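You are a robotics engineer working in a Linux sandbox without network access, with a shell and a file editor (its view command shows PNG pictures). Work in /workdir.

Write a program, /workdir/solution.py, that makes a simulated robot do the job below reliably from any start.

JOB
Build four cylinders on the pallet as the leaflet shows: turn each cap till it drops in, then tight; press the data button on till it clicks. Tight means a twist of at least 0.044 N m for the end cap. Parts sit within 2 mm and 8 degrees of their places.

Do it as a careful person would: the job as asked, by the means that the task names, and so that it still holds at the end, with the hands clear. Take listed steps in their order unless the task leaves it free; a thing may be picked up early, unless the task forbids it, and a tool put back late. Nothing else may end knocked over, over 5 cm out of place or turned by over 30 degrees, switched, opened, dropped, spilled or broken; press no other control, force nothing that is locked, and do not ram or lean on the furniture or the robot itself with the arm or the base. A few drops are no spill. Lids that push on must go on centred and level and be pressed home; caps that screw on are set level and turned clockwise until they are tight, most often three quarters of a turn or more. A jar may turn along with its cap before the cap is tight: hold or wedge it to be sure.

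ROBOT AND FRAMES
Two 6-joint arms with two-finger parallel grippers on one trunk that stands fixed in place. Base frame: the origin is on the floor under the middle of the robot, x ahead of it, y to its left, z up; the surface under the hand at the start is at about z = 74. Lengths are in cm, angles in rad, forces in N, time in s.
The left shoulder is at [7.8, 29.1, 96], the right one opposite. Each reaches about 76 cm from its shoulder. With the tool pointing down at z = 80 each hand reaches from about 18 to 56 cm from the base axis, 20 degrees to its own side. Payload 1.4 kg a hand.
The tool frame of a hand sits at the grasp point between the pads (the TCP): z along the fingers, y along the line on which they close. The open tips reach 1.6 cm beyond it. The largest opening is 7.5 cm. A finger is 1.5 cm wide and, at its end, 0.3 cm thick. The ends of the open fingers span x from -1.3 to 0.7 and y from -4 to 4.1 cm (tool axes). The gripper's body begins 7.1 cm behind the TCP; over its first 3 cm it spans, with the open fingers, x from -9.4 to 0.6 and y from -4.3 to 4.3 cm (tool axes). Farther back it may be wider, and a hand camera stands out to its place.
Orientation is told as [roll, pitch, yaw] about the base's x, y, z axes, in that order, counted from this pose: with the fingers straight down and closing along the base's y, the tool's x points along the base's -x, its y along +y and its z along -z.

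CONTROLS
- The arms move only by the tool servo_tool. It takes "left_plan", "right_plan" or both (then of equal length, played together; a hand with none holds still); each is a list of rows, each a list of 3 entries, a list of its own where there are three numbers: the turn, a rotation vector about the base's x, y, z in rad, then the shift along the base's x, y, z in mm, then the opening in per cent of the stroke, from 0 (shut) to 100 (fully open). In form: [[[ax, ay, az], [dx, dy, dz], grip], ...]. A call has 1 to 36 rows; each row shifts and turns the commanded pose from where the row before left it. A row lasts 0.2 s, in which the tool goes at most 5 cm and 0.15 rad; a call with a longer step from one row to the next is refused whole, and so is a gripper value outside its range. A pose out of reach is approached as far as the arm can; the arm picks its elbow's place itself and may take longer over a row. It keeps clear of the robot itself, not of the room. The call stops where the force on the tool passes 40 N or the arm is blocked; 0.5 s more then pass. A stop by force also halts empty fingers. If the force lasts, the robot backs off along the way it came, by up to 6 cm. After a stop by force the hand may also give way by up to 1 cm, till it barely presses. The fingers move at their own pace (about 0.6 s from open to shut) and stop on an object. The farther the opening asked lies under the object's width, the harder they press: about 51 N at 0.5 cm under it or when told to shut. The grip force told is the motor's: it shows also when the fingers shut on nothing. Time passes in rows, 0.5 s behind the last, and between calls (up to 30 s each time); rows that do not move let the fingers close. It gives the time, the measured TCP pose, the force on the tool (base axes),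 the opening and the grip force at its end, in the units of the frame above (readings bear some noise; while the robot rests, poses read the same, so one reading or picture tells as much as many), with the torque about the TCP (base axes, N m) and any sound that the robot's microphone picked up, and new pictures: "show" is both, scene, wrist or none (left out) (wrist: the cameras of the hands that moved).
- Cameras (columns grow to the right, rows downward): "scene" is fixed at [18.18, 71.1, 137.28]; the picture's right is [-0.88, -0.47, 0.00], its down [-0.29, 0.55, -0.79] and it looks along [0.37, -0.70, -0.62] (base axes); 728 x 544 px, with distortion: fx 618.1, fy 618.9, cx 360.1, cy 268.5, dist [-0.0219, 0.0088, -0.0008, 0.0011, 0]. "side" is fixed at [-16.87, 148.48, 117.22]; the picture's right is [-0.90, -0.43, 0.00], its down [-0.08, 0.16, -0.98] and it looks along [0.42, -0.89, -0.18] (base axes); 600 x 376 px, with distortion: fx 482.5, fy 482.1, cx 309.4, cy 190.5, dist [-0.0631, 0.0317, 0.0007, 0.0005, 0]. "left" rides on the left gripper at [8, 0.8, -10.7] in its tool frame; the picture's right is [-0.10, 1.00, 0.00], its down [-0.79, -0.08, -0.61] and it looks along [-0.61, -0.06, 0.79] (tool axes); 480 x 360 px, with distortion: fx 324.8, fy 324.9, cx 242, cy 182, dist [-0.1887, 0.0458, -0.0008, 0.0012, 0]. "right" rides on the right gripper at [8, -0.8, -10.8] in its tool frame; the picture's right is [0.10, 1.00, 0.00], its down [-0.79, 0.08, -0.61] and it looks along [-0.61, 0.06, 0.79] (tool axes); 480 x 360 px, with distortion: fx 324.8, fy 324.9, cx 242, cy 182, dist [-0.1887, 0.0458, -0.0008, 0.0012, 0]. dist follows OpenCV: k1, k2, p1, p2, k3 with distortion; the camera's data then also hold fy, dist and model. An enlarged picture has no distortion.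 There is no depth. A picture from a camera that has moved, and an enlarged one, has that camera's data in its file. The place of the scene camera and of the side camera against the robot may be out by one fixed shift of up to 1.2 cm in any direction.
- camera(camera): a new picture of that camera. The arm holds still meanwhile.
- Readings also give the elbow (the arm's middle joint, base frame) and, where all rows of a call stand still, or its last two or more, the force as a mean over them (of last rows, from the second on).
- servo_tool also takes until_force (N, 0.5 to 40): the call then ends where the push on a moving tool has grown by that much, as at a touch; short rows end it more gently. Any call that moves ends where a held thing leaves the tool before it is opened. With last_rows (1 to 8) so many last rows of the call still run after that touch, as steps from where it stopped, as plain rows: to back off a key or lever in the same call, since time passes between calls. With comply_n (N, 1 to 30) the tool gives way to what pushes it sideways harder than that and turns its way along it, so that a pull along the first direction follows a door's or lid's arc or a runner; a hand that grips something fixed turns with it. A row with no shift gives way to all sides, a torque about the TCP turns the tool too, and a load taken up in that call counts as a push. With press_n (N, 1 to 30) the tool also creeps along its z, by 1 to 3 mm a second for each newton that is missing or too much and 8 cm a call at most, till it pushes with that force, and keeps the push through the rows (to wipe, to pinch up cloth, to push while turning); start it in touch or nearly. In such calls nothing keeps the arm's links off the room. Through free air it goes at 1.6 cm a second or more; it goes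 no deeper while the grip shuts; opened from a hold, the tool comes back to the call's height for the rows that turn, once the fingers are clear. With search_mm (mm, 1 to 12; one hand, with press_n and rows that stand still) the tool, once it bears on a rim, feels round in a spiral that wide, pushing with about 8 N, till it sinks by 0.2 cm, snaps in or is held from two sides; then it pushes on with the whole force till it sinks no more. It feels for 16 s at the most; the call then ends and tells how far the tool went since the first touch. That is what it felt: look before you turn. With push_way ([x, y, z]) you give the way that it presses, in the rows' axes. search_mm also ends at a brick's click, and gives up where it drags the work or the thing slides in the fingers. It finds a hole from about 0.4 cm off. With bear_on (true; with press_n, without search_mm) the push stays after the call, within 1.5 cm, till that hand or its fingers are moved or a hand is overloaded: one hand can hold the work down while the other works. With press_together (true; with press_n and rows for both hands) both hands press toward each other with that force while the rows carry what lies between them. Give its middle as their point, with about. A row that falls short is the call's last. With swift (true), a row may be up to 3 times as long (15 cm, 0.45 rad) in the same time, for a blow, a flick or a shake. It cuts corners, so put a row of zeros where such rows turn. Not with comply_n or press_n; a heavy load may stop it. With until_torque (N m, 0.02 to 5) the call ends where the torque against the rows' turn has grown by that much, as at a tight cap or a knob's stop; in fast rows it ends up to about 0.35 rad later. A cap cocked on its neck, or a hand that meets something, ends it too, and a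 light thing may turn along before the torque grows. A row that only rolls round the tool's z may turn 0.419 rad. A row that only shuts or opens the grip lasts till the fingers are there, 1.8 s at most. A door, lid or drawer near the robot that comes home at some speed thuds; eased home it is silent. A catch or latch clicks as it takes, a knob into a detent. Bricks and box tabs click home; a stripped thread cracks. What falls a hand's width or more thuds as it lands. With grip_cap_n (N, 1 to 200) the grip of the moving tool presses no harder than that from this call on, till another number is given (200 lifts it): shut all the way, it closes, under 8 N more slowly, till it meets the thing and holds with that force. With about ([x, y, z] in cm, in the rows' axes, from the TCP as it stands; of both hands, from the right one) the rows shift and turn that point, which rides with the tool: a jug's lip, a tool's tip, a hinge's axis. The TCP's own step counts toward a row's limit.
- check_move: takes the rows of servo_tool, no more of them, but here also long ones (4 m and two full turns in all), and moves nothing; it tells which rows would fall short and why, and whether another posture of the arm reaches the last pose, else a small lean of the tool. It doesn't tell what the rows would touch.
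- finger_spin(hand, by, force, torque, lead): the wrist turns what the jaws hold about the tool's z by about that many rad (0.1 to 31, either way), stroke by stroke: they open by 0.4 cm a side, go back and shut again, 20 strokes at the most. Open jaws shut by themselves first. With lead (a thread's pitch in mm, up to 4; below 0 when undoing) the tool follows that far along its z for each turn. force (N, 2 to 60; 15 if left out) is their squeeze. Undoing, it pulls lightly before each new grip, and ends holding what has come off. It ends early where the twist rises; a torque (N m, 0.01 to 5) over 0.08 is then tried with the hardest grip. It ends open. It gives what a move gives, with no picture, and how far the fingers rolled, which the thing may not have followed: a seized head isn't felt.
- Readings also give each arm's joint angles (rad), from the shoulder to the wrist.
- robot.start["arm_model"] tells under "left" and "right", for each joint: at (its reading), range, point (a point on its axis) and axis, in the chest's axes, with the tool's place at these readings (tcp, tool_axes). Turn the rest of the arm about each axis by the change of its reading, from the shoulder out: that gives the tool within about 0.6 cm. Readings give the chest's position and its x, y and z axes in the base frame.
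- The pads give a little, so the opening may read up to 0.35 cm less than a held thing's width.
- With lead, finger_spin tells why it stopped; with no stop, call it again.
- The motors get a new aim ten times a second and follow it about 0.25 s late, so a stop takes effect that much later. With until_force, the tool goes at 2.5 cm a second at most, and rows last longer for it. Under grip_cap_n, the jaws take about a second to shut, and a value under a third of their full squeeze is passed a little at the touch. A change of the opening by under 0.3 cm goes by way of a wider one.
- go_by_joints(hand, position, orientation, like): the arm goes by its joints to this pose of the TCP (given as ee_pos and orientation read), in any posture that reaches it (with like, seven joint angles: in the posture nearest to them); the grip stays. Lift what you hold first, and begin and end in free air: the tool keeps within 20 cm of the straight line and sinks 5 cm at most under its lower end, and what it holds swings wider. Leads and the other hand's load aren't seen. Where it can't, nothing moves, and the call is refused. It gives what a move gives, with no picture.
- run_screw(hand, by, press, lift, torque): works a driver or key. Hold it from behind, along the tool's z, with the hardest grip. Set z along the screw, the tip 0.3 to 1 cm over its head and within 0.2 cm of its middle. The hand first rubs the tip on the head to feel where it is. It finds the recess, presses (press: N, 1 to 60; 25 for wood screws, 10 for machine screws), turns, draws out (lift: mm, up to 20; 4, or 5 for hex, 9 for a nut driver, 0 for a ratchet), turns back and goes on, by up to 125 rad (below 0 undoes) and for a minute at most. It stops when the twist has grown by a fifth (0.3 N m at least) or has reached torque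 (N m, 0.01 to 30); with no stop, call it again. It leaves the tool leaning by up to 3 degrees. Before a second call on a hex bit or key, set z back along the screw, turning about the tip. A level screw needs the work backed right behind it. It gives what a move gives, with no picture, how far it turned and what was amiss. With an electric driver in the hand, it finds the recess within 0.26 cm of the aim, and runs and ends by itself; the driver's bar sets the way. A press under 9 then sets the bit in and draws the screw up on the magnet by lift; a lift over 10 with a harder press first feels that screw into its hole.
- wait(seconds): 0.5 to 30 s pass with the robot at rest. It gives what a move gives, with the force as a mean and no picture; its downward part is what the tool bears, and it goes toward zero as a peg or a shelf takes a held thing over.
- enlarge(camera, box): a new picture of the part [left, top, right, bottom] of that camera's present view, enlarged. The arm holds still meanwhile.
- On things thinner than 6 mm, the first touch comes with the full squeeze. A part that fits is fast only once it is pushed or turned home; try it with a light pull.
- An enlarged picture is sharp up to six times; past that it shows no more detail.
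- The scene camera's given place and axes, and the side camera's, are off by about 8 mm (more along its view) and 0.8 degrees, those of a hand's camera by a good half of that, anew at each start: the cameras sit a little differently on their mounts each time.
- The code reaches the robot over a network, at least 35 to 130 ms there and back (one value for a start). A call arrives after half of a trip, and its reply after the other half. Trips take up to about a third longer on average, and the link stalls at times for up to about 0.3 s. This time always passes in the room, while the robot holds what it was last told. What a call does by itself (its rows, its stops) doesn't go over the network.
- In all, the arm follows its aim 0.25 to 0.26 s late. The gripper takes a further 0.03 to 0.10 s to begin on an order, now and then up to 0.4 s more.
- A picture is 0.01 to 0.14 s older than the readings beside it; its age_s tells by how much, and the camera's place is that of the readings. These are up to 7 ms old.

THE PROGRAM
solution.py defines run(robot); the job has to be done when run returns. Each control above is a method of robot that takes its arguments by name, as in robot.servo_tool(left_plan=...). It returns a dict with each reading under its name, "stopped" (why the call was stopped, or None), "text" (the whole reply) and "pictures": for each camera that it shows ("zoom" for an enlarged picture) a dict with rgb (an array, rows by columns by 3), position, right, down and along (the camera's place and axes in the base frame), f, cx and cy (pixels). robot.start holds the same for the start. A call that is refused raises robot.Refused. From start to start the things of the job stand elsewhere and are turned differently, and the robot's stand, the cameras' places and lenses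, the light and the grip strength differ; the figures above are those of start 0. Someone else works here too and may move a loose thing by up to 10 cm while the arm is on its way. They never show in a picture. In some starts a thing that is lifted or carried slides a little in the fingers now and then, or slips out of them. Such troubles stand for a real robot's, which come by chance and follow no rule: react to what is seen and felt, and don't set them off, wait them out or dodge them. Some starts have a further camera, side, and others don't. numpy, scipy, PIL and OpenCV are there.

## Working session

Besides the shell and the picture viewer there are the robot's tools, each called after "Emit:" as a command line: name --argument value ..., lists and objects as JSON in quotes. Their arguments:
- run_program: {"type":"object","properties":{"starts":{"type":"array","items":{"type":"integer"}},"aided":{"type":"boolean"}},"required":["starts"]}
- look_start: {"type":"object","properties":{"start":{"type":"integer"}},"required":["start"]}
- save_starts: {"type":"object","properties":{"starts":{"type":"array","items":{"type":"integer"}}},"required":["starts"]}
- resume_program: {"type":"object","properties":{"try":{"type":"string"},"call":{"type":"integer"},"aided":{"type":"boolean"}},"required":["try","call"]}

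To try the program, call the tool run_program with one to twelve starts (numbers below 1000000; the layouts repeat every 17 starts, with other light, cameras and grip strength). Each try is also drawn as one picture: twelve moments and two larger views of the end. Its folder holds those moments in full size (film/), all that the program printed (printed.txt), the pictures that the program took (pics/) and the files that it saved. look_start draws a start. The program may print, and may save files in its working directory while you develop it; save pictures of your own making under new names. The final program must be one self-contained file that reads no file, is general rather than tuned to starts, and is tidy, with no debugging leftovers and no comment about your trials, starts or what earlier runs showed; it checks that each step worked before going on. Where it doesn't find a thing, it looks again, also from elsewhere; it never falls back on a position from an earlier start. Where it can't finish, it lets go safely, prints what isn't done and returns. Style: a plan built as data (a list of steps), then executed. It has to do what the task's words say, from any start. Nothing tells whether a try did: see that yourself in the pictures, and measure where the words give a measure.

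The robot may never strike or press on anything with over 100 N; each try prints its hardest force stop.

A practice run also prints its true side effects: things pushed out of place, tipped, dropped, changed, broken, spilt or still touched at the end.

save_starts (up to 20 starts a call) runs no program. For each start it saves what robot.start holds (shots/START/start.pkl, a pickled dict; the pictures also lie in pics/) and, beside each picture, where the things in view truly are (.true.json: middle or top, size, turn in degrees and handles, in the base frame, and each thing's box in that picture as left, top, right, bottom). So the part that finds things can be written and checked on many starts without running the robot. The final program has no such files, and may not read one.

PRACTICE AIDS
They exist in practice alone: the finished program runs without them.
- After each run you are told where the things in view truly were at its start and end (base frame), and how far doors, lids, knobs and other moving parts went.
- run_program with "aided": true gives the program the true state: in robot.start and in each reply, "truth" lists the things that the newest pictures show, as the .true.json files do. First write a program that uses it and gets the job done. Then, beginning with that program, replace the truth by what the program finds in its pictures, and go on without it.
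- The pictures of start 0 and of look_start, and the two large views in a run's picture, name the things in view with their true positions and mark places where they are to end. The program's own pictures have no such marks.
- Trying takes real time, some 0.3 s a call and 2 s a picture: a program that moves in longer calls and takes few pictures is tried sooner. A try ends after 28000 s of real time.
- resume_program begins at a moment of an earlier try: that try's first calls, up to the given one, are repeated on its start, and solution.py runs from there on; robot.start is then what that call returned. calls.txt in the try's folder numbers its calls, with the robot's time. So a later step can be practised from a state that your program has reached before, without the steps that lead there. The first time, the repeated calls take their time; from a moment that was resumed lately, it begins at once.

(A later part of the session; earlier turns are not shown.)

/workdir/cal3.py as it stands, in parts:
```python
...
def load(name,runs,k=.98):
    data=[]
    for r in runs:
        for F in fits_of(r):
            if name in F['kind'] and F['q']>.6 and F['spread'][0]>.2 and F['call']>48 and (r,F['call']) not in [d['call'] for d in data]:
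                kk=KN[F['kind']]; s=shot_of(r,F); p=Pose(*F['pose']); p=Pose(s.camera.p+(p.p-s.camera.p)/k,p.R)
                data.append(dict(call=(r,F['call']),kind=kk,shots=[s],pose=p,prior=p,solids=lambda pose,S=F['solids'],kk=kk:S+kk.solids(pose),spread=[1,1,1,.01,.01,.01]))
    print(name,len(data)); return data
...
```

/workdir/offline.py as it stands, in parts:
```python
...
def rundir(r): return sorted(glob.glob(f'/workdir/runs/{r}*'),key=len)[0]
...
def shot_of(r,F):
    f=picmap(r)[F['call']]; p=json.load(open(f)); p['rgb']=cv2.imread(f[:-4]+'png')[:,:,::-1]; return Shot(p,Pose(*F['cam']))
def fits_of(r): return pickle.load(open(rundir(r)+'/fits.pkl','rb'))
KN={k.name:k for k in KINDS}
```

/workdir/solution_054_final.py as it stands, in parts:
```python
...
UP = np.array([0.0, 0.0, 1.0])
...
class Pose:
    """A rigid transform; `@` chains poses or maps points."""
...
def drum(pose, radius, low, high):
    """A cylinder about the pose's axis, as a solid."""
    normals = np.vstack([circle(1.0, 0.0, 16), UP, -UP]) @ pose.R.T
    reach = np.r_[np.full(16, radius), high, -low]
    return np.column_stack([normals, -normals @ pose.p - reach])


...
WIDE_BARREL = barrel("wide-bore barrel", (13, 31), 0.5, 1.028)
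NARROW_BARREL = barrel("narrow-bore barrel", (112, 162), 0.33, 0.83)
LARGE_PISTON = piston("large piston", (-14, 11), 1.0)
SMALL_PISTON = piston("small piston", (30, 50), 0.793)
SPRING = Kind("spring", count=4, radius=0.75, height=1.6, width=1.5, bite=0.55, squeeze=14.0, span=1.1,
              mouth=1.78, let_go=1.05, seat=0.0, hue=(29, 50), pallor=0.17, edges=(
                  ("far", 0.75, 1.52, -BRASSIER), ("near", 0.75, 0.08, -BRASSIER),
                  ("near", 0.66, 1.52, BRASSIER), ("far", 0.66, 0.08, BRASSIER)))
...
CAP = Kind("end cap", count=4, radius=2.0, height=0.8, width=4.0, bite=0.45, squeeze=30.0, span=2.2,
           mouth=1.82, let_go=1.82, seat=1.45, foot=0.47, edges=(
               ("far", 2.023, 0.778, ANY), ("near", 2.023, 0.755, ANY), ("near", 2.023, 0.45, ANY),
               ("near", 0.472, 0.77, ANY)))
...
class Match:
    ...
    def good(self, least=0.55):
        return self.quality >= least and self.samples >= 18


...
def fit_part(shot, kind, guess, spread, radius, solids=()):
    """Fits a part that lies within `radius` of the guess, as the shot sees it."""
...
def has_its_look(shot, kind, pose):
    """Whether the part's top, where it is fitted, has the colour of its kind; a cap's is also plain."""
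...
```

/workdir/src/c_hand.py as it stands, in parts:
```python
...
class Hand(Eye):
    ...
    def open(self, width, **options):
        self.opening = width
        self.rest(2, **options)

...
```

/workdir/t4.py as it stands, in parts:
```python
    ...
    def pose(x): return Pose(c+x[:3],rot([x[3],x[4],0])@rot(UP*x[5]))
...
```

```bash
cd /workdir && awk -F'[][ ]' '$2>=148 && $2<=200' runs/055_start151/log.txt | grep -v "fit .* pallet\|level" | cut -c1-200 | head -80
```

```text
[148 85s]   fit 148 wide-bore barrel [47.4,0.94,77.51] moved [-0.01,0.03,0.06] tilt [0.3,-0.5] q 0.93 145
[148 85s]   fit 148 wide-bore barrel [47.4,0.94,77.51] moved [-0.01,0.03,-0.64] tilt [0.3,-0.5] q 0.93 145
[148 85s] inspect wide-bore barrel [-0.01,0.03,0.06] [0.32,-0.46] 0.93 145 True barrel 46.0,0.9 z78.7 y61 t0
[148 85s] STEP end cap at pocket 1
[149 93s]     l 28 d [-24.83,37.94,17.5] w [0.07,0.19,0.94] -> [21.61,39.26,99.82] F [-0.2,0.2,-1.3] T [0.04,0.02,0.01] g 4.9 0.0  
[150 98s]     r 22 d [27.43,31.06,-19.46] w [-0.02,-0.22,0.3] -> [49.53,-8.7,80.47] F [0.0,1.0,2.7] T [-0.02,0.09,-0.02] g 5.6 0.1  
[151 98s]   fit 151 end cap [51.83,-7.34,74.33] moved [-0.32,0.03,0.33] tilt [-0.5,-0.4] q 1.0 81
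[152 100s]     r 4 d [1.41,1.28,-3.48] w [-0.0,-0.0,-0.01] -> [50.88,-7.74,76.83] F [-2.7,-2.4,1.2] T [0.01,0.09,0.01] g 5.6 0.0  
[153 100s]   fit 153 end cap [51.69,-7.05,74.1] moved [-0.15,0.28,0.1] tilt [-0.1,-0.1] q 0.94 81
[154 101s]     r 2 d [0.2,0.57,-1.1] w [0.0,-0.01,-0.01] -> [51.13,-7.0,75.86] F [-2.8,-2.3,0.8] T [0.0,0.04,0.01] g 5.6 0.1  
[154 101s] grasp err [0.08,0.15,0.04]
[155 103s]     r 6 d [0.0,0.0,0.0] w [0.0,0.0,0.0] -> [51.42,-6.86,75.87] F [-0.0,-0.3,1.0] T [0.03,0.03,0.0] g 3.85 27.6 {'grip_cap_n': 30.0} 
[156 104s]     r 3 d [-0.5,0.01,2.44] w [-0.0,-0.0,0.0] -> [50.77,-7.15,77.79] F [2.6,1.2,-1.3] T [0.04,-0.05,0.04] g 3.85 26.9  
[157 104s]   fit 157 end cap [51.02,-7.05,76.0] moved [0.0,0.3,0.0] tilt [-0.0,0.1] q 0.96 75
[157 104s] grip [0.68,0.01,1.5] [-0.4,0.0,-0.92] 3.85
[158 111s]     r 29 d [-3.71,7.54,5.67] w [0.0,0.03,1.43] -> [47.13,0.55,84.01] F [2.7,1.6,0.4] T [-0.04,0.06,0.0] g 3.85 26.3  
[160 112s]     r 1 d [-1.4,0.71,-0.23] w [0.01,0.02,-0.0] -> [45.45,1.02,82.91] F [7.0,4.1,-0.5] T [-0.09,0.05,0.07] g 3.85 26.9  
[161 113s]     r 1 d [0.29,0.38,0.91] w [0.02,-0.02,-0.0] -> [45.85,1.44,83.91] F [-6.5,-3.9,-1.2] T [-0.01,-0.03,-0.06] g 3.85 26.7  
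[164 113s]   fit 164 end cap [46.31,1.83,82.02] moved [0.0,-0.01,-0.01] tilt [-0.3,0.4] q 0.91 75
[164 113s] grip [0.69,0.01,1.5] [-0.4,-0.0,-0.92] 3.85
[164 113s]   fit 164 wide-bore barrel [46.29,1.86,77.54] moved [-0.0,-0.12,0.09] tilt [-0.1,-0.2] q 0.93 131
[165 115s]     r 7 d [-0.01,-0.0,-1.09] w [0.01,0.01,-0.0] -> [45.92,1.71,83.72] F [-9.3,-4.9,-0.6] T [-0.01,-0.12,-0.07] g 3.85 27.0  
[167 115s]   fit 167 end cap [46.39,2.09,81.77] moved [-0.0,0.02,-0.01] tilt [-0.6,-0.9] q 0.92 75
[167 115s] grip [0.67,0.01,1.52] [-0.4,-0.0,-0.92] 3.85
[167 115s]   fit 167 wide-bore barrel [46.41,1.59,77.6] moved [0.01,-0.16,0.15] tilt [-0.1,-0.1] q 0.94 133
[167 115s] hover end cap [-0.02,0.5,1.65] [-0.62,-0.94] [0.0,0.0,0.0]
[168 118s]     r 7 d [0.04,-0.47,-1.24] w [-0.02,0.01,0.0] -> [45.75,1.33,82.6] F [0.1,0.1,0.9] T [-0.03,0.03,-0.05] g 3.85 26.9  
[170 118s]   fit 170 end cap [46.22,1.69,80.64] moved [-0.0,-0.02,0.01] tilt [0.4,0.1] q 0.88 75
[170 118s] grip [0.69,0.01,1.5] [-0.4,0.0,-0.92] 3.85
[170 118s]   fit 170 wide-bore barrel [46.42,1.69,77.44] moved [-0.0,-0.09,-0.01] tilt [0.1,0.1] q 0.89 81
[170 118s] hover end cap [-0.2,-0.0,0.68] [0.44,0.05] [0.0,0.0,0.0]
[171 120s]     r 6 d [0.18,0.0,-0.28] w [0.0,-0.01,0.0] -> [46.06,1.23,82.35] F [5.7,3.0,-0.1] T [-0.1,0.06,0.03] g 3.85 26.9  
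[173 120s]   fit 173 end cap [46.57,1.57,80.38] moved [-0.0,-0.0,0.0] tilt [-0.0,-0.1] q 0.91 75
[173 120s] grip [0.69,0.02,1.5] [-0.4,-0.0,-0.92] 3.85
[173 120s]   fit 173 wide-bore barrel [46.44,1.72,77.46] moved [0.01,-0.08,0.01] tilt [0.1,0.1] q 0.75 65
[173 120s] hover end cap [0.13,-0.14,0.4] [-0.05,-0.08] [0.0,0.0,0.0]
[174 121s]     r 6 d [-0.12,0.15,-0.0] w [-0.0,0.0,0.0] -> [46.03,1.2,82.2] F [-0.4,-0.3,0.5] T [-0.01,0.05,0.0] g 3.85 27.3  
[176 121s]   fit 176 end cap [46.52,1.56,80.31] moved [0.0,-0.02,0.01] tilt [-0.3,0.2] q 0.87 75
[176 121s] grip [0.7,0.01,1.49] [-0.4,0.0,-0.92] 3.85
[176 121s]   fit 176 wide-bore barrel [46.33,1.87,77.54] moved [0.02,-0.02,0.09] tilt [0.0,-0.0] q 0.67 48
[176 121s] hover end cap [0.19,-0.31,0.24] [-0.27,0.22] [0.0,0.0,0.0]
[177 124s]     r 7 d [-0.17,0.3,0.16] w [0.0,0.0,-0.0] -> [45.89,1.52,82.28] F [4.1,3.8,0.2] T [-0.12,0.03,-0.04] g 3.85 26.9  
[179 124s]   fit 179 end cap [46.35,1.87,80.27] moved [-0.0,-0.0,0.0] tilt [0.3,0.2] q 0.92 75
[179 124s] grip [0.7,0.01,1.48] [-0.4,0.0,-0.92] 3.85
[179 124s]   fit 179 wide-bore barrel [46.42,1.69,77.5] moved [0.02,-0.13,0.05] tilt [-0.2,0.2] q 0.79 70
[179 124s] hover end cap [-0.07,0.18,0.25] [0.26,0.16] [0.0,0.0,0.0]
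[180 126s]     r 6 d [0.05,-0.19,0.14] w [0.0,-0.0,0.0] -> [45.75,1.37,82.26] F [-4.5,-3.3,0.3] T [0.01,-0.01,0.01] g 3.85 27.3  
[182 126s]   fit 182 end cap [46.22,1.68,80.32] moved [-0.0,-0.01,0.0] tilt [0.2,0.2] q 0.89 75
[182 126s] grip [0.71,0.01,1.48] [-0.4,-0.0,-0.92] 3.85
[182 126s]   fit 182 wide-bore barrel [46.43,1.72,77.43] moved [0.03,-0.03,-0.02] tilt [0.0,0.1] q 0.81 67
[182 126s] hover end cap [-0.21,-0.04,0.37] [0.17,0.19] [0.0,0.0,0.0]
[183 128s]     r 6 d [0.21,0.03,0.03] w [0.0,-0.0,-0.0] -> [45.99,1.26,82.39] F [-2.3,-0.8,0.7] T [-0.11,0.08,-0.09] g 3.85 26.0  
[185 128s]   fit 185 end cap [46.48,1.6,80.47] moved [0.0,0.01,-0.0] tilt [-0.1,-0.2] q 0.92 75
[185 128s] grip [0.7,0.01,1.48] [-0.4,-0.0,-0.92] 3.85
[185 128s]   fit 185 wide-bore barrel [46.44,1.72,77.43] moved [0.02,-0.04,-0.02] tilt [0.1,0.1] q 0.86 71
[185 128s] hover end cap [0.04,-0.12,0.52] [-0.1,-0.15] [0.0,0.0,0.0]
[185 128s] INJECT slip at [0.04,-0.12,0.52]
[186 129s]     r 3 d [0.0,0.0,0.0] w [0.0,0.0,0.0] -> [45.95,1.31,82.37] F [1.5,1.0,0.5] T [0.04,0.03,0.01] g 4.55 0.0  
[187 130s]     r 2 d [0.01,0.01,1.19] w [0.0,0.0,0.0] -> [46.1,1.32,83.21] F [-2.1,-0.4,-3.1] T [0.07,-0.09,0.01] g 4.55 0.0  
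[188 132s]     r 2 d [0.0,0.0,0.0] w [0.0,0.0,0.0] -> [46.07,1.39,83.26] F [-0.5,-0.1,-0.3] T [0.02,0.01,-0.03] g 3.35 0.1  
[190 132s] TROUBLE the end cap is not in the fingers
[191 133s]     r 3 d [0.0,0.0,0.0] w [0.0,0.0,0.0] -> [46.06,1.4,83.26] F [-0.4,-0.4,-0.3] T [0.04,0.01,0.01] g 4.35 0.0  
[192 135s]     r 6 d [0.03,0.02,3.22] w [0.0,0.0,0.0] -> [45.99,1.45,85.98] F [-7.5,-5.6,-1.9] T [0.07,-0.1,0.05] g 4.35 0.1  
[193 140s]     r 24 d [-18.82,-21.07,13.6] w [-0.12,0.0,-0.97] -> [27.12,-19.53,100.09] F [0.1,1.0,-1.4] T [-0.08,0.02,0.02] g 7.45 0.0  
[196 140s]   fit 196 end cap [53.3,6.48,74.0] moved [0.0,0.0,0.0] tilt [0.0,0.0] q 0.0 0
[197 140s]   fit 197 end cap [67.82,3.63,73.86] moved [0.32,0.04,-0.14] tilt [-0.3,-0.6] q 0.69 83
[197 140s]   fit 197 end cap [68.0,3.73,73.74] moved [0.18,0.1,-0.12] tilt [-0.5,-0.7] q 0.71 83
[197 140s]   fit 197 end cap [67.52,3.46,74.06] moved [0.42,0.24,-0.29] tilt [-0.1,-0.5] q 0.65 83
[197 140s]   fit 197 end cap [68.49,4.01,73.41] moved [-0.4,-0.24,0.28] tilt [-1.1,-0.9] q 0.61 83
[197 140s]   fit 197 end cap [66.63,2.98,74.64] moved [0.57,0.37,-0.42] tilt [0.6,-0.4] q 0.64 83
[198 140s]   fit 198 end cap [66.12,20.96,74.04] moved [-0.08,0.38,0.04] tilt [0.5,0.1] q 0.43 63
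[198 140s]   fit 198 end cap [66.17,21.04,73.99] moved [0.06,0.08,-0.05] tilt [0.5,0.1] q 0.4 62
[198 140s]   fit 198 end cap [64.99,20.32,74.64] moved [-0.35,0.09,0.06] tilt [0.7,0.3] q 0.44 57
[198 140s]   fit 198 end cap [65.48,21.15,74.2] moved [-0.29,0.1,0.1] tilt [1.3,-0.8] q 0.5 54
[198 140s]   fit 198 end cap [63.79,19.77,75.24] moved [-0.02,0.23,-0.14] tilt [1.6,-1.4] q 0.52 50
```

```bash
cd /workdir && awk -F'[][ ]' '$2>=196 && $2<=310' runs/055_start151/log.txt | grep -v "fit .* pallet\|level" | awk '!/ fit / || /q 0\.[6-9]|q 1\.0/' | cut -c1-200 | head -60; grep -n "^LEAFLET\|^CARD\|leaflet" src/*.py | cut -c1-200; sed -n '/^def has_its_look/,/^def /p' src/b_vision.py
```

```text
[197 140s]   fit 197 end cap [67.82,3.63,73.86] moved [0.32,0.04,-0.14] tilt [-0.3,-0.6] q 0.69 83
[197 140s]   fit 197 end cap [68.0,3.73,73.74] moved [0.18,0.1,-0.12] tilt [-0.5,-0.7] q 0.71 83
[197 140s]   fit 197 end cap [67.52,3.46,74.06] moved [0.42,0.24,-0.29] tilt [-0.1,-0.5] q 0.65 83
[197 140s]   fit 197 end cap [68.49,4.01,73.41] moved [-0.4,-0.24,0.28] tilt [-1.1,-0.9] q 0.61 83
[197 140s]   fit 197 end cap [66.63,2.98,74.64] moved [0.57,0.37,-0.42] tilt [0.6,-0.4] q 0.64 83
[209 147s]     r 12 d [-5.3,-20.11,-0.53] w [-0.01,0.12,-0.76] -> [21.91,-39.83,99.6] F [-0.9,1.4,-1.9] T [-0.05,-0.01,-0.05] g 7.45 0.0  
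[210 150s]     l 9 d [5.22,-19.44,-0.54] w [-0.01,-0.1,-0.75] -> [26.5,19.98,98.93] F [-1.4,0.5,-0.9] T [0.02,0.03,0.0] g 7.5 0.0  
[213 150s]   fit 213 end cap [67.06,10.2,74.53] moved [-0.27,0.03,0.2] tilt [-1.8,1.0] q 0.6 84
[213 150s]   fit 213 end cap [65.35,8.6,74.08] moved [-0.15,0.01,0.08] tilt [-1.0,-0.5] q 0.7 84
[213 150s]   fit 213 end cap [64.51,8.99,74.72] moved [-0.84,0.4,0.64] tilt [-3.4,-1.3] q 0.68 84
[213 150s]   fit 213 end cap [63.92,9.22,75.13] moved [-0.49,0.3,0.39] tilt [-3.0,-1.0] q 0.7 84
[213 150s]   fit 213 end cap [66.31,8.55,73.51] moved [0.02,0.28,0.1] tilt [-3.3,-0.3] q 0.7 84
[213 150s]   fit 213 end cap [63.4,9.4,75.47] moved [0.1,0.11,-0.04] tilt [-2.4,-1.5] q 0.7 84
[213 150s]   fit 213 end cap [66.85,-0.08,75.87] moved [0.19,-0.06,-0.19] tilt [-4.4,0.1] q 0.62 84
[213 150s]   fit 213 end cap [67.27,-0.13,74.23] moved [-0.03,-0.41,0.23] tilt [1.4,-0.7] q 0.67 83
[213 150s]   fit 213 end cap [67.22,-0.11,74.25] moved [-0.06,0.03,0.03] tilt [1.8,-0.9] q 0.71 83
[213 150s]   fit 213 end cap [66.76,0.15,74.55] moved [0.46,-0.21,-0.32] tilt [1.9,-1.9] q 0.69 83
[213 150s]   fit 213 end cap [68.2,-0.56,73.61] moved [0.07,0.01,-0.03] tilt [1.3,-1.5] q 0.7 83
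[213 150s]   fit 213 end cap [65.93,0.56,75.09] moved [0.7,-0.35,-0.5] tilt [2.8,-1.0] q 0.66 83
[222 156s]     l 12 d [-5.02,19.51,0.38] w [0.01,0.1,0.76] -> [21.64,39.47,99.56] F [-2.2,-2.4,-4.1] T [0.11,-0.05,0.06] g 7.5 0.1  
[230 156s]   fit 230 end cap [33.62,12.31,73.79] moved [-0.58,-0.17,-0.21] tilt [-0.5,-3.0] q 0.6 25
[230 156s]   fit 230 end cap [63.05,21.11,73.99] moved [0.45,-0.37,-0.01] tilt [-2.0,0.5] q 0.63 83
[230 156s]   fit 230 end cap [63.24,20.93,73.92] moved [0.2,-0.18,-0.06] tilt [-2.2,2.1] q 0.63 83
[230 156s]   fit 230 end cap [62.9,20.12,74.24] moved [0.27,0.05,-0.16] tilt [-1.6,2.3] q 0.6 83
[230 156s]   fit 230 end cap [63.71,21.98,73.49] moved [0.25,-0.18,-0.08] tilt [-3.9,2.3] q 0.63 83
[230 156s]   fit 230 end cap [62.29,18.61,74.81] moved [0.13,-0.23,-0.09] tilt [-3.9,0.5] q 0.65 83
[234 156s]   fit 234 end cap [34.24,32.87,73.8] moved [0.24,0.98,-0.2] tilt [0.2,3.2] q 0.73 83
[234 156s]   fit 234 end cap [34.29,33.54,73.56] moved [0.05,0.67,-0.24] tilt [0.2,3.0] q 0.72 83
[234 156s]   fit 234 end cap [34.23,32.64,73.87] moved [0.07,0.9,-0.33] tilt [0.3,3.2] q 0.72 83
[234 156s]   fit 234 end cap [34.34,34.25,73.31] moved [0.02,0.26,-0.08] tilt [0.2,2.8] q 0.7 83
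[234 156s]   fit 234 end cap [34.19,32.07,74.08] moved [0.12,1.64,-0.59] tilt [0.3,3.4] q 0.66 83
[234 156s]   fit 233 end cap [22.93,43.93,73.56] moved [0.02,0.07,-0.03] tilt [1.1,0.8] q 0.6 83
[240 164s]     l 11 d [2.02,-24.48,1.02] w [0.05,0.23,-1.0] -> [24.03,15.06,100.68] F [-3.5,3.0,-2.7] T [-0.18,-0.04,0.04] g 7.5 0.1  
[257 164s]   fit 257 end cap [66.53,-0.65,74.41] moved [0.43,0.07,0.41] tilt [0.1,0.8] q 0.72 29
[257 164s]   fit 257 end cap [66.56,-0.69,74.36] moved [0.04,-0.04,-0.04] tilt [0.3,0.9] q 0.72 29
[257 164s]   fit 257 end cap [65.73,-0.28,75.03] moved [0.09,-0.02,-0.08] tilt [0.7,0.5] q 0.72 29
[257 164s]   fit 257 end cap [67.43,-1.1,73.69] moved [0.01,-0.06,-0.01] tilt [-0.2,0.9] q 0.69 29
[257 164s]   fit 257 end cap [64.72,0.2,75.81] moved [0.13,0.02,-0.12] tilt [1.1,0.9] q 0.62 29
[258 171s]     l 11 d [-2.46,24.45,-1.31] w [-0.05,-0.23,1.0] -> [21.34,39.3,99.28] F [0.9,0.5,0.3] T [0.01,0.0,-0.05] g 7.5 0.1  
[259 174s]     r 11 d [2.03,25.12,1.13] w [-0.04,0.23,1.01] -> [23.83,-14.86,100.7] F [-2.1,-2.5,-1.7] T [0.08,0.05,0.01] g 7.45 0.0  
[272 180s]     r 9 d [1.68,-15.05,-0.07] w [0.01,-0.06,-0.71] -> [25.74,-29.89,100.63] F [2.1,1.6,2.8] T [-0.11,0.1,-0.11] g 7.45 0.0  
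[276 180s]   fit 275 end cap [47.4,-17.2,74.13] moved [-0.6,0.22,0.13] tilt [-1.5,0.1] q 0.91 57
[289 180s]   fit 289 end cap [63.58,15.74,74.13] moved [0.02,0.02,-0.02] tilt [1.4,-0.3] q 0.63 83
[289 180s]   fit 289 end cap [64.32,16.49,73.52] moved [0.01,0.01,0.0] tilt [0.7,-1.0] q 0.63 83
[290 187s]     r 6 d [-3.96,-9.64,-1.22] w [-0.02,-0.2,-0.31] -> [21.86,-39.61,99.62] F [0.0,1.9,-0.5] T [-0.1,0.08,0.02] g 7.45 0.1  
[291 189s]     l 6 d [3.82,-9.41,1.24] w [-0.03,0.18,-0.31] -> [25.14,30.0,100.43] F [-1.1,-0.1,-0.2] T [-0.02,0.03,-0.04] g 7.5 0.1  
[296 189s]   fit 296 end cap [66.13,12.06,73.85] moved [0.03,-0.72,-0.15] tilt [0.1,0.6] q 0.69 51
[296 189s]   fit 296 end cap [66.13,11.78,73.84] moved [0.0,-0.27,-0.01] tilt [-0.7,0.6] q 0.76 45
[296 189s]   fit 296 end cap [65.19,12.06,74.56] moved [-0.03,-0.09,0.02] tilt [-0.9,0.0] q 0.74 43
[296 189s]   fit 296 end cap [67.11,11.44,73.11] moved [0.08,0.01,-0.03] tilt [-1.7,0.7] q 0.74 46
[296 189s]   fit 296 end cap [64.18,12.43,75.32] moved [0.01,-0.13,-0.04] tilt [0.1,0.3] q 0.81 42
[297 201s]     l 27 d [37.52,-16.61,-20.8] w [-0.14,-0.68,-0.27] -> [64.91,12.99,83.62] F [0.0,-0.3,4.3] T [0.14,-0.04,0.04] g 5.6 0.0  
[298 202s]     l 2 d [-2.23,0.41,-3.98] w [0.02,0.11,-0.01] -> [63.89,13.14,81.08] F [-0.5,0.1,-1.1] T [0.01,-0.04,-0.01] g 5.6 0.1  stops so far: 1, the hardest at 40 N | stopped in row 2 (left hand)
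[298 202s] TROUBLE the left arm was stopped: stopped in row 2 (left hand): the force on the tool passed its limit at 40 N (the readings are from after the stop); the commanded pose is now the measured
[299 204s]     l 3 d [0.0,0.0,0.0] w [0.0,0.0,0.0] -> [63.84,13.1,80.98] F [2.0,-0.9,-0.2] T [-0.01,-0.07,0.03] g 6.6 0.0  stops so far: 1, the hardest at 40 N
[300 206s]     l 7 d [0.07,-0.02,4.62] w [-0.0,-0.0,-0.0] -> [63.58,13.2,84.75] F [-1.4,-0.1,-1.2] T [-0.01,-0.08,-0.03] g 6.6 0.2  stops so far: 1, the hardest at 40 N
[301 211s]     l 26 d [-36.8,6.63,14.51] w [0.11,0.42,-0.17] -> [26.97,19.8,99.64] F [0.1,0.2,-0.7] T [-0.01,-0.01,0.0] g 7.5 0.0  stops so far: 1, the hardest at 40 N
[304 221s]     l 25 d [35.64,-6.39,-20.0] w [-0.11,-0.38,0.16] -> [62.74,13.37,80.38] F [-0.8,0.7,1.3] T [0.01,0.08,0.0] g 5.6 0.1  stops so far: 1, the hardest at 40 N
[308 221s] TROUBLE the end cap is not where it was seen
[309 223s]     l 3 d [0.0,0.0,0.0] w [0.0,0.0,0.0] -> [62.66,13.41,80.17] F [-0.5,-0.1,0.2] T [-0.02,0.02,-0.01] g 6.6 0.1  stops so far: 1, the hardest at 40 N
src/a_base.py:1:"""Builds four cylinders on the workpiece pallet, in the order of the leaflet.
src/d_route.py:74:        if on_table and place[0] > self.pallet.p[0] + 4.0:     # the leaflet may lean right behind it
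def has_its_look(shot, kind, pose):
    """Whether the part's top, where it is fitted, has the colour of its kind; a cap's is also plain."""
    if kind is SPRING:
        points = coil_outline()[:, :3]
    else:
        radius, z = {CAP: (1.2, 0.8), BUTTON: (0.85, 1.33), WIDE_BARREL: (1.87, 2.5),
                     NARROW_BARREL: (1.87, 2.5)}.get(kind, (0.7 * kind.radius, 0.42))
        points = circle(radius, z, 24)
    pixels = shot.project(pose @ points)[None]
    hue, saturation, value = (sample(tone, pixels)[0] for tone in shot.colours())
    if kind is CAP:
        ground = sample(shot.colours()[2], shot.project(pose @ circle(2.9, 0.0, 24))[None])
        light = pose.p[2] > PLATE or np.median(value) > np.percentile(ground, 40)
        return bool(light and np.median(saturation) < 0.2 and relief(shot, pose) < 1.3)
    return bool(((hue > kind.hue[0] - 3) & (hue < kind.hue[1] + 3)
                 & (saturation > 0.8 * kind.pallor)).mean() > 0.45)


def told_pose(picture):
```

```bash
cd /workdir && cat src/d_route.py
```

```text
# -------------------------------------------------------------------------------------- routes

LEANS = np.r_[np.arange(-0.6, 0.85, 0.1), 0.85, 0.9]
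STEEPEST = 0.82                            # with more lean the camera is too low to see into the pallet
SWINGS = np.arange(-1.75, 1.76, 0.25)      # the hand's yaw beyond the line from its shoulder
NOTCH = PI / 6                             # how much farther a cap is turned for each try on its barrel
GAPE = 1.6                                 # how much wider than a part the fingers open for it


@dataclass(eq=False)
class Loose:
    """A part that stands on the table."""
    kind: Kind
    place: np.ndarray
    sure: bool = False                     # whether it was seen from close by


@dataclass
class Carry:
    """One hand takes a part at one yaw and puts it down at another; its lean stays the same."""
    cost: float
    hand: Hand
    lean: float
    take: float
    put: float
    to: np.ndarray


class Room:
    """What a hand has to keep clear of: the robot, the pallet, the parts and the next work places."""

    def __init__(self, middle, pallet, filled, loose, tried):
        self.middle, self.pallet, self.tried, self.known = middle, pallet, tried, {}
        posts = [[*part.place[:2], part.kind.radius, TABLE + part.kind.height] for part in loose]
        posts += [[*(pallet @ np.r_[centre, 0.0])[:2], parts[0].radius, PLATE + parts[-1].seat + parts[-1].height]
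                  for centre, parts in zip(POCKETS + ((0.0, 0.0),), filled) if parts]
        self.posts, self.screen = np.reshape(posts, (-1, 4)), pallet_screen(pallet, filled)

    def clearance(self, hand, pose, opening, at):
        """The least gap about the hand, leaving out what stands at the point that it works on."""
        balls = hand_points(opening, hand.sign)
        points, radii = pose @ balls[:, :3], balls[:, 3]
        posts = self.posts[np.linalg.norm(self.posts[:, :2] - at[:2], axis=1) > 1.5, None]
        aside = np.linalg.norm(points[:, :2] - posts[..., :2], axis=-1) - posts[..., 2]
        gaps = [box_distance(points, *BEAM) - 0.4,
                np.linalg.norm((points - hand.base)[:, :2], axis=1) - 8.0,
                np.where(balls[:, 2] < -5.0, points[:, 2] - TABLE - 0.5, np.inf),
                *box_distance(np.stack([aside, points[:, 2] - posts[..., 3]], -1), -np.inf, 0.0)]
        if at[2] < TABLE + 1.0:
            half = np.r_[np.add(PLATE_HALF, 0.1), 0.0]
            gaps.append(box_distance(self.pallet.inv() @ points, -half - 5.0 * UP, half))
        return float((np.min(gaps, axis=0) - radii).min())

    def trespass(self, hand, pose, kind, place):
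        """How much of the hand is low beyond the tapes, where other things may stand close to the part."""
        balls = hand_points(kind.width + GAPE, hand.sign)
        points = pose @ balls[:, :3]
        depths = np.array([np.abs(points[:, 1] - self.middle) - STATION, TABLE + 7.0 - points[:, 2],
                           np.linalg.norm((points - place)[:, :2], axis=1) - kind.radius - 1.5])
        return float(((depths + balls[:, 3]) / 2.0).clip(0.0, 1.0).prod(0).sum())

    def strain(self, hand, kind, place, swing, lean):
        """How awkward it is to hold the part at the place in this way; infinite where it can't be."""
        yaw = bearing(place - hand.base) + swing
        pose = grasp_pose(kind, place, yaw, lean)
        on_table = place[2] < TABLE + 1.0
        above = backed_off(pose, HOVER) if on_table else pose.shifted(UP * 3.0)
        if not (hand.reaches(pose, 0.8) and hand.reaches(above, 0.3) and (on_table or lean < STEEPEST)):
            return np.inf
        gap = min(self.clearance(hand, pose, kind.width + GAPE, place),
                  self.clearance(hand, above, kind.width + GAPE, place) - 0.7)
        if on_table and place[0] > self.pallet.p[0] + 4.0:     # the leaflet may lean right behind it
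            body = pose @ np.array([[-9.4, -4.3, -7.1], [-9.4, 4.3, -7.1]]) - place
            gap = min(gap, max(0.3, (3.5 + 0.3 * body[:, 2] - body[:, 0]).min()))
        sight_line = np.linspace(place, above @ hand.mount.p, 12)
        gap = min(gap, box_distance(sight_line, *BEAM).min() - 0.5 * kind.radius - 0.3)
        if gap < 0.1:
            return np.inf
        if hand.headroom(pose, kind.width + GAPE) < 3.0:       # the robot keeps off the beam by its readings
            gap = min(gap, max(0.0, hand.headroom(hand.aim(pose), kind.width + GAPE) - 0.4))
        failures = sum(other is hand and norm(at - place) < 3.0 and abs(wrap(turn - yaw)) < 0.3
                       for other, at, turn in self.tried)
        strain = (0.35 * swing ** 2 + 2.0 * max(0.0, 1.4 - gap) ** 2 + 0.3 * failures
                  + max(hand.unease(pose), hand.unease(above))
                  + 0.3 * self.trespass(hand, pose, kind, place))
        if on_table and norm(place - self.pallet.p) < 22.0:
            rim = place + circle(kind.radius, kind.height / 2)
            strain += 6.0 * hidden(rim, backed_off(pose, 2.0) @ hand.mount.p, self.screen).mean() ** 2
        return strain

    def sweep(self, hand, place, lean):
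        """The strain of the best range of swings for turning a cap at the place, and these swings."""
        ranges = [NOTCH * (notches / 2 - np.arange(notches + 1)) for notches in (3, 2, 1)]
        return min(((max(self.strain(hand, CAP, place, swing, lean) for swing in swings[[0, -1]])
                     + 0.7 * (4 - len(swings)), swings) for swings in ranges), key=lambda pair: pair[0])

    def stance(self, hand, kind, place, swing, lean):
        """A swing and a lean, as near to these as may be, at which the hand is at ease at the place."""
        return min(itertools.product(swing * np.array([1.0, 0.85, 0.7, 0.55]), LEANS[LEANS > lean - 0.06]),
                   key=lambda way: self.strain(hand, kind, place, *way) + 4.0 * norm(np.subtract(way, (swing, lean))))

    def best_yaws(self, hand, kind, place):
        """For each lean, the least strain and the yaw that has it."""
        key = hand.name, kind.name, tuple(place)
            if kind is CAP and place[2] > TABLE + 1.0:
                best = [(strain, swings[0]) for strain, swings in (self.sweep(hand, place, lean) for lean in LEANS)]
            else:
                straight = wrap(-bearing(place - hand.base))       # square to the beam
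                best = [min((self.strain(hand, kind, place, swing, lean), swing) for swing in [*SWINGS, straight])
                        for lean in LEANS]
            self.known[key] = [(strain, bearing(place - hand.base) + swing) for strain, swing in best]

    def carries(self, hands, kind, start, end):
        """The ways to take a part from one place to another, the best first."""
        ways = []
        for hand in hands:
            takes, puts = self.best_yaws(hand, kind, start), self.best_yaws(hand, kind, end)
            for lean, (first, take), (second, put) in zip(LEANS, takes, puts):
                cost = first + second + abs(lean - 0.2) + 4.0 * max(0.0, lean - 0.35) ** 2
                if end[2] > TABLE + 1.0:       # a fit is seen best with a little lean
                    cost += 8.0 * max(0.0, lean - 0.35) ** 2 + 6.0 * max(0.0, 0.1 - lean)
                ways.append(Carry(cost + 0.01 * norm(end - hand.base), hand, lean, take, put, end))
        return sorted((way for way in ways if way.cost < np.inf), key=lambda way: way.cost)

    def free_spots(self, places, near, most, least_room):
        """Open spots between the given places on the table, the roomy and the near ones first."""
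        spots = []
        for a, b in itertools.combinations_with_replacement(places, 2):
            spot = (a + b) / 2
            room = min([norm(spot[:2] - post[:2]) - post[2] for post in self.posts]
                       + [box_distance((self.pallet.inv() @ spot)[:2], -np.array(PLATE_HALF), PLATE_HALF)])
            if room > least_room and 24.0 < spot[0] < self.pallet.p[0] + 4.0 and abs(spot[1] - self.middle) < 25.0:
                spots.append((norm(spot - near) - 3.0 * min(room, 7.0), len(spots), spot))
        chosen = []
        for *_, spot in sorted(spots):
            if len(chosen) < most and all(norm(spot - other) > 7.0 for other in chosen):
                chosen.append(spot)
        return chosen
```

```bash
cd /workdir && cat offline.py | cut -c1-200; cat > t34.py <<'E'
import json,glob,numpy as np
out=[]
for f in sorted(glob.glob('shots/*/pics/*scene.true.json')+glob.glob('shots/*/*scene.true.json')):
    T=json.load(open(f)); T=T['things'] if isinstance(T,dict) else T
    g=lambda t: np.array(t.get('centre') or t.get('middle') or t.get('top'))
    P=[g(t) for t in T if 'pallet' in t['name']]
    if not P: continue
    parts=[g(t)[0]-P[0][0] for t in T if any(k in t['name'] for k in ('barrel','piston','coil spring','end cap','data button'))]
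    out.append((round(max(parts),1),[ (t['name'],np.round(g(t)-P[0],0).tolist()) for t in T if 'leaf' in t['name'] or 'card' in t['name']][:1]))
print(len(out),sorted(out,key=lambda o:-o[0])[:40])
E
python3 t34.py
```

```text
"""helpers to use src/ offline"""
import glob,json,pickle,os
src=''.join(open(f).read() for f in sorted(glob.glob('/workdir/src/[a-z]_*.py')))
exec(compile(src,'src','exec'))
def pic(run,n):
    f=glob.glob(f'{run}/pics/{n:03d}_*.json')[0]; p=json.load(open(f)); p['rgb']=cv2.imread(f[:-4]+'png')[:,:,::-1]; return p
def campose(p):
    u,_,v=np.linalg.svd(np.array([p[a] for a in ('right','down','along')]).T); return Pose(p['position'],u@v)
def draw(shot,outline,pose,solids=(),image=None,k=2):
    im=cv2.resize(shot.rgb,None,fx=k,fy=k).astype(np.uint8)[:,:,::-1].copy()
    pts,px,n,c=visible_part(shot,outline,pose,solids)
    if len(px):
        d=nearest_edges(shot.rgb if image is None else image,px,n,c,2.5)
        for a,e in zip(px,d): cv2.circle(im,tuple(int(q) for q in (a*k+(k-1)/2).round()),k,(255,255,0) if abs(e)<1.1 else (255,0,255),-1)
    return im
def rundir(r): return sorted(glob.glob(f'/workdir/runs/{r}*'),key=len)[0]
@functools.lru_cache(None)
def picmap(r):
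    d=rundir(r); calls=[int(l.split()[0]) for l in open(d+'/calls.txt') if l.split()[-1]=='enlarge']; pics=sorted(glob.glob(d+'/pics/*_zoom.json'),key=lambda f:int(os.path.basename(f).split('_')[0]))
    return dict(zip(calls[::-1],pics[::-1]))
def shot_of(r,F):
    f=picmap(r)[F['call']]; p=json.load(open(f)); p['rgb']=cv2.imread(f[:-4]+'png')[:,:,::-1]; return Shot(p,Pose(*F['cam']))
def fits_of(r): return pickle.load(open(rundir(r)+'/fits.pkl','rb'))
KN={k.name:k for k in KINDS}
17 [(np.float64(23.2), []), (np.float64(21.1), []), (np.float64(20.5), []), (np.float64(20.5), []), (np.float64(20.4), []), (np.float64(18.8), []), (np.float64(15.7), []), (np.float64(15.3), []), (np.float64(14.7), []), (np.float64(14.5), []), (np.float64(13.4), []), (np.float64(12.2), []), (np.float64(10.8), []), (np.float64(10.0), []), (np.float64(6.7), []), (np.float64(6.4), []), (np.float64(4.8), [])]
```

```bash
cd /workdir && cat > t35.py <<'E'
exec(open('offline.py').read())
import re,sys
from multiprocessing import Pool
def one(r):
    out=[]; F=fits_of(r); log=open(rundir(r)+'/log.txt').read()
    pal={f['call']:f for f in F if f['kind']=='pallet'}
    for m in re.finditer(r'\[(\d+) \d+s\] inspect ([a-z\- ]+) \[[^\]]*\] \[[^\]]*\] (\S+) (\d+)',log):
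        c,name,q=int(m[1]),m[2],float(m[3]); k=KN[name]
        out.append(('true',name,q,int(m[4]),0.0))
        nxt={WIDE_BARREL:LARGE_PISTON,NARROW_BARREL:SMALL_PISTON,LARGE_PISTON:SPRING,SMALL_PISTON:SPRING,SPRING:CAP}.get(k)
        fs=[f for f in F if f['call']==c and f['kind']==name]
        if not nxt or not fs: continue
        f=fs[0]; shot=shot_of(r,f); base=f['guess'][0]-UP*k.seat
        solids=list(f['solids'][:-1])+[drum(Pose(base),3.0,-3.0,1.7 if nxt is CAP else 1.45)]
        ms=[fit_part(shot,nxt,Pose(base+UP*h),[0.1,0.1,0.4,0.04,0.04,1.0],0.5,solids) for h in np.arange(nxt.seat,nxt.mouth+0.35,0.7)]
        b=max(ms,key=lambda m:m.weight)
        out.append(('empty',nxt.name,b.quality*(nxt is not CAP or has_its_look(shot,nxt,b.pose))*b.good(0.01),b.samples,b.pose.p[2]-base[2]-nxt.seat))
    return out
if __name__=='__main__':
    runs=[os.path.basename(d) for d in sorted(glob.glob('runs/049_*'))][:8]
    R=sum(Pool(4).map(one,runs),[])
    for tag in ('true','empty'):
        for n in KN:
            a=np.array([x[2:] for x in R if x[0]==tag and x[1]==n])
            if len(a): print(tag,n,len(a),'q',np.percentile(a[:,0],[0,10,50,90,100]).round(2),'>0.5:',(a[:,0]>0.5).sum(),'h',a[a[:,0]>0.5,2].round(2)[:10])
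E
time timeout 200 python3 t35.py
```

```text
true data button 32 q [0.89 0.9  0.95 0.98 0.99] >0.5: 32 h [0. 0. 0. 0. 0. 0. 0. 0. 0. 0.]
true wide-bore barrel 16 q [0.69 0.82 0.89 0.92 0.94] >0.5: 16 h [0. 0. 0. 0. 0. 0. 0. 0. 0. 0.]
true narrow-bore barrel 16 q [0.77 0.79 0.82 0.91 0.94] >0.5: 16 h [0. 0. 0. 0. 0. 0. 0. 0. 0. 0.]
true large piston 16 q [0.89 0.92 0.94 0.98 1.  ] >0.5: 16 h [0. 0. 0. 0. 0. 0. 0. 0. 0. 0.]
true small piston 16 q [0.94 0.96 1.   1.   1.  ] >0.5: 16 h [0. 0. 0. 0. 0. 0. 0. 0. 0. 0.]
true spring 32 q [0.71 0.79 0.87 0.96 0.99] >0.5: 32 h [0. 0. 0. 0. 0. 0. 0. 0. 0. 0.]
true end cap 345 q [0.46 0.88 0.96 0.99 1.  ] >0.5: 344 h [0. 0. 0. 0. 0. 0. 0. 0. 0. 0.]
empty large piston 16 q [0.32 0.37 0.46 0.59 0.71] >0.5: 6 h [1.27 1.1  0.36 0.2  0.23 1.29]
empty small piston 16 q [0.33 0.34 0.44 0.53 0.58] >0.5: 3 h [1.08 0.94 1.14]
empty spring 32 q [0.   0.   0.   0.23 0.3 ] >0.5: 0 h []
empty end cap 32 q [0. 0. 0. 0. 0.] >0.5: 0 h []
real	0m24.228s
user	0m40.051s
sys	0m4.305s
```

```bash
cd /workdir && cat > t36.py <<'E'
import re,glob,numpy as np,collections
R=collections.defaultdict(list)
for f in sorted(glob.glob('runs/04[0-9]_*/log.txt')+glob.glob('runs/05[0-3]_*/log.txt')):
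    for m in re.finditer(r'\[(\d+) \d+s\] inspect ([a-z\- ]+) \[([^\]]*)\] \[[^\]]*\] (\S+) (\d+) (True|False)',open(f).read()):
        R[m[2]].append((float(m[4]),m[6],m[3],f.split('/')[1],m[1]))
for k,v in R.items():
    print(k,len(v),collections.Counter(x[1] for x in v),sorted(v)[:5] if k!='end cap' else '')
E
python3 t36.py
```

```text
wide-bore barrel 101 Counter({'True': 101}) [(0.6, 'True', '-0.02,0.0,0.04', '042_start36', '173'), (0.69, 'True', '-0.01,0.02,0.03', '049_start104', '209'), (0.74, 'True', '-0.03,-0.03,0.04', '047_start87', '185'), (0.79, 'True', '-0.05,0.03,0.04', '043_start47', '377'), (0.8, 'True', '-0.03,-0.01,-0.0', '043_start53', '279')]
large piston 102 Counter({'False': 99, 'True': 3}) [(0.51, 'False', '-0.01,-0.11,1.98', '043_start39', '460'), (0.89, 'False', '0.0,0.05,0.11', '049_start102', '489'), (0.92, 'False', '-0.0,-0.03,0.18', '043_start39', '465'), (0.92, 'False', '-0.0,0.01,0.13', '044_start52', '394'), (0.92, 'False', '-0.01,0.02,0.13', '043_start41', '456')]
spring 194 Counter({'True': 108, 'False': 86}) [(0.62, 'False', '-0.2,-0.1,0.27', '043_start41', '485'), (0.69, 'True', '-0.12,0.02,0.61', '043_start66', '660'), (0.7, 'False', '-0.23,0.15,0.32', '043_start34', '616'), (0.71, 'False', '-0.09,0.09,0.25', '049_start104', '595'), (0.73, 'False', '-0.22,-0.11,0.48', '047_start80', '988')]
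end cap 2096 Counter({'True': 2096}) 
data button 199 Counter({'True': 199}) [(0.88, 'True', '-0.01,0.01,0.02', '049_start115', '136'), (0.88, 'True', '-0.02,0.01,0.16', '044_start70', '125'), (0.88, 'True', '-0.03,0.01,0.15', '043_start61', '130'), (0.89, 'True', '-0.01,0.0,0.11', '044_start52', '136'), (0.89, 'True', '-0.01,0.01,0.14', '043_start53', '182')]
narrow-bore barrel 98 Counter({'True': 98}) [(0.72, 'True', '0.05,0.01,0.01', '043_start34', '241'), (0.73, 'True', '0.01,0.01,-0.02', '043_start34', '307'), (0.76, 'True', '0.03,0.04,0.03', '043_start53', '336'), (0.77, 'True', '-0.0,-0.0,0.0', '049_start104', '289'), (0.77, 'True', '0.01,0.01,0.03', '044_start64', '291')]
small piston 101 Counter({'False': 101}) [(0.42, 'False', '-0.01,-0.03,2.03', '043_start48', '426'), (0.55, 'False', '-0.07,-0.07,2.17', '043_start43', '400'), (0.69, 'False', '-0.08,0.01,1.79', '043_start48', '422'), (0.94, 'False', '-0.02,0.04,0.06', '049_start108', '474'), (0.95, 'False', '-0.03,0.02,0.11', '044_start52', '454')]
```

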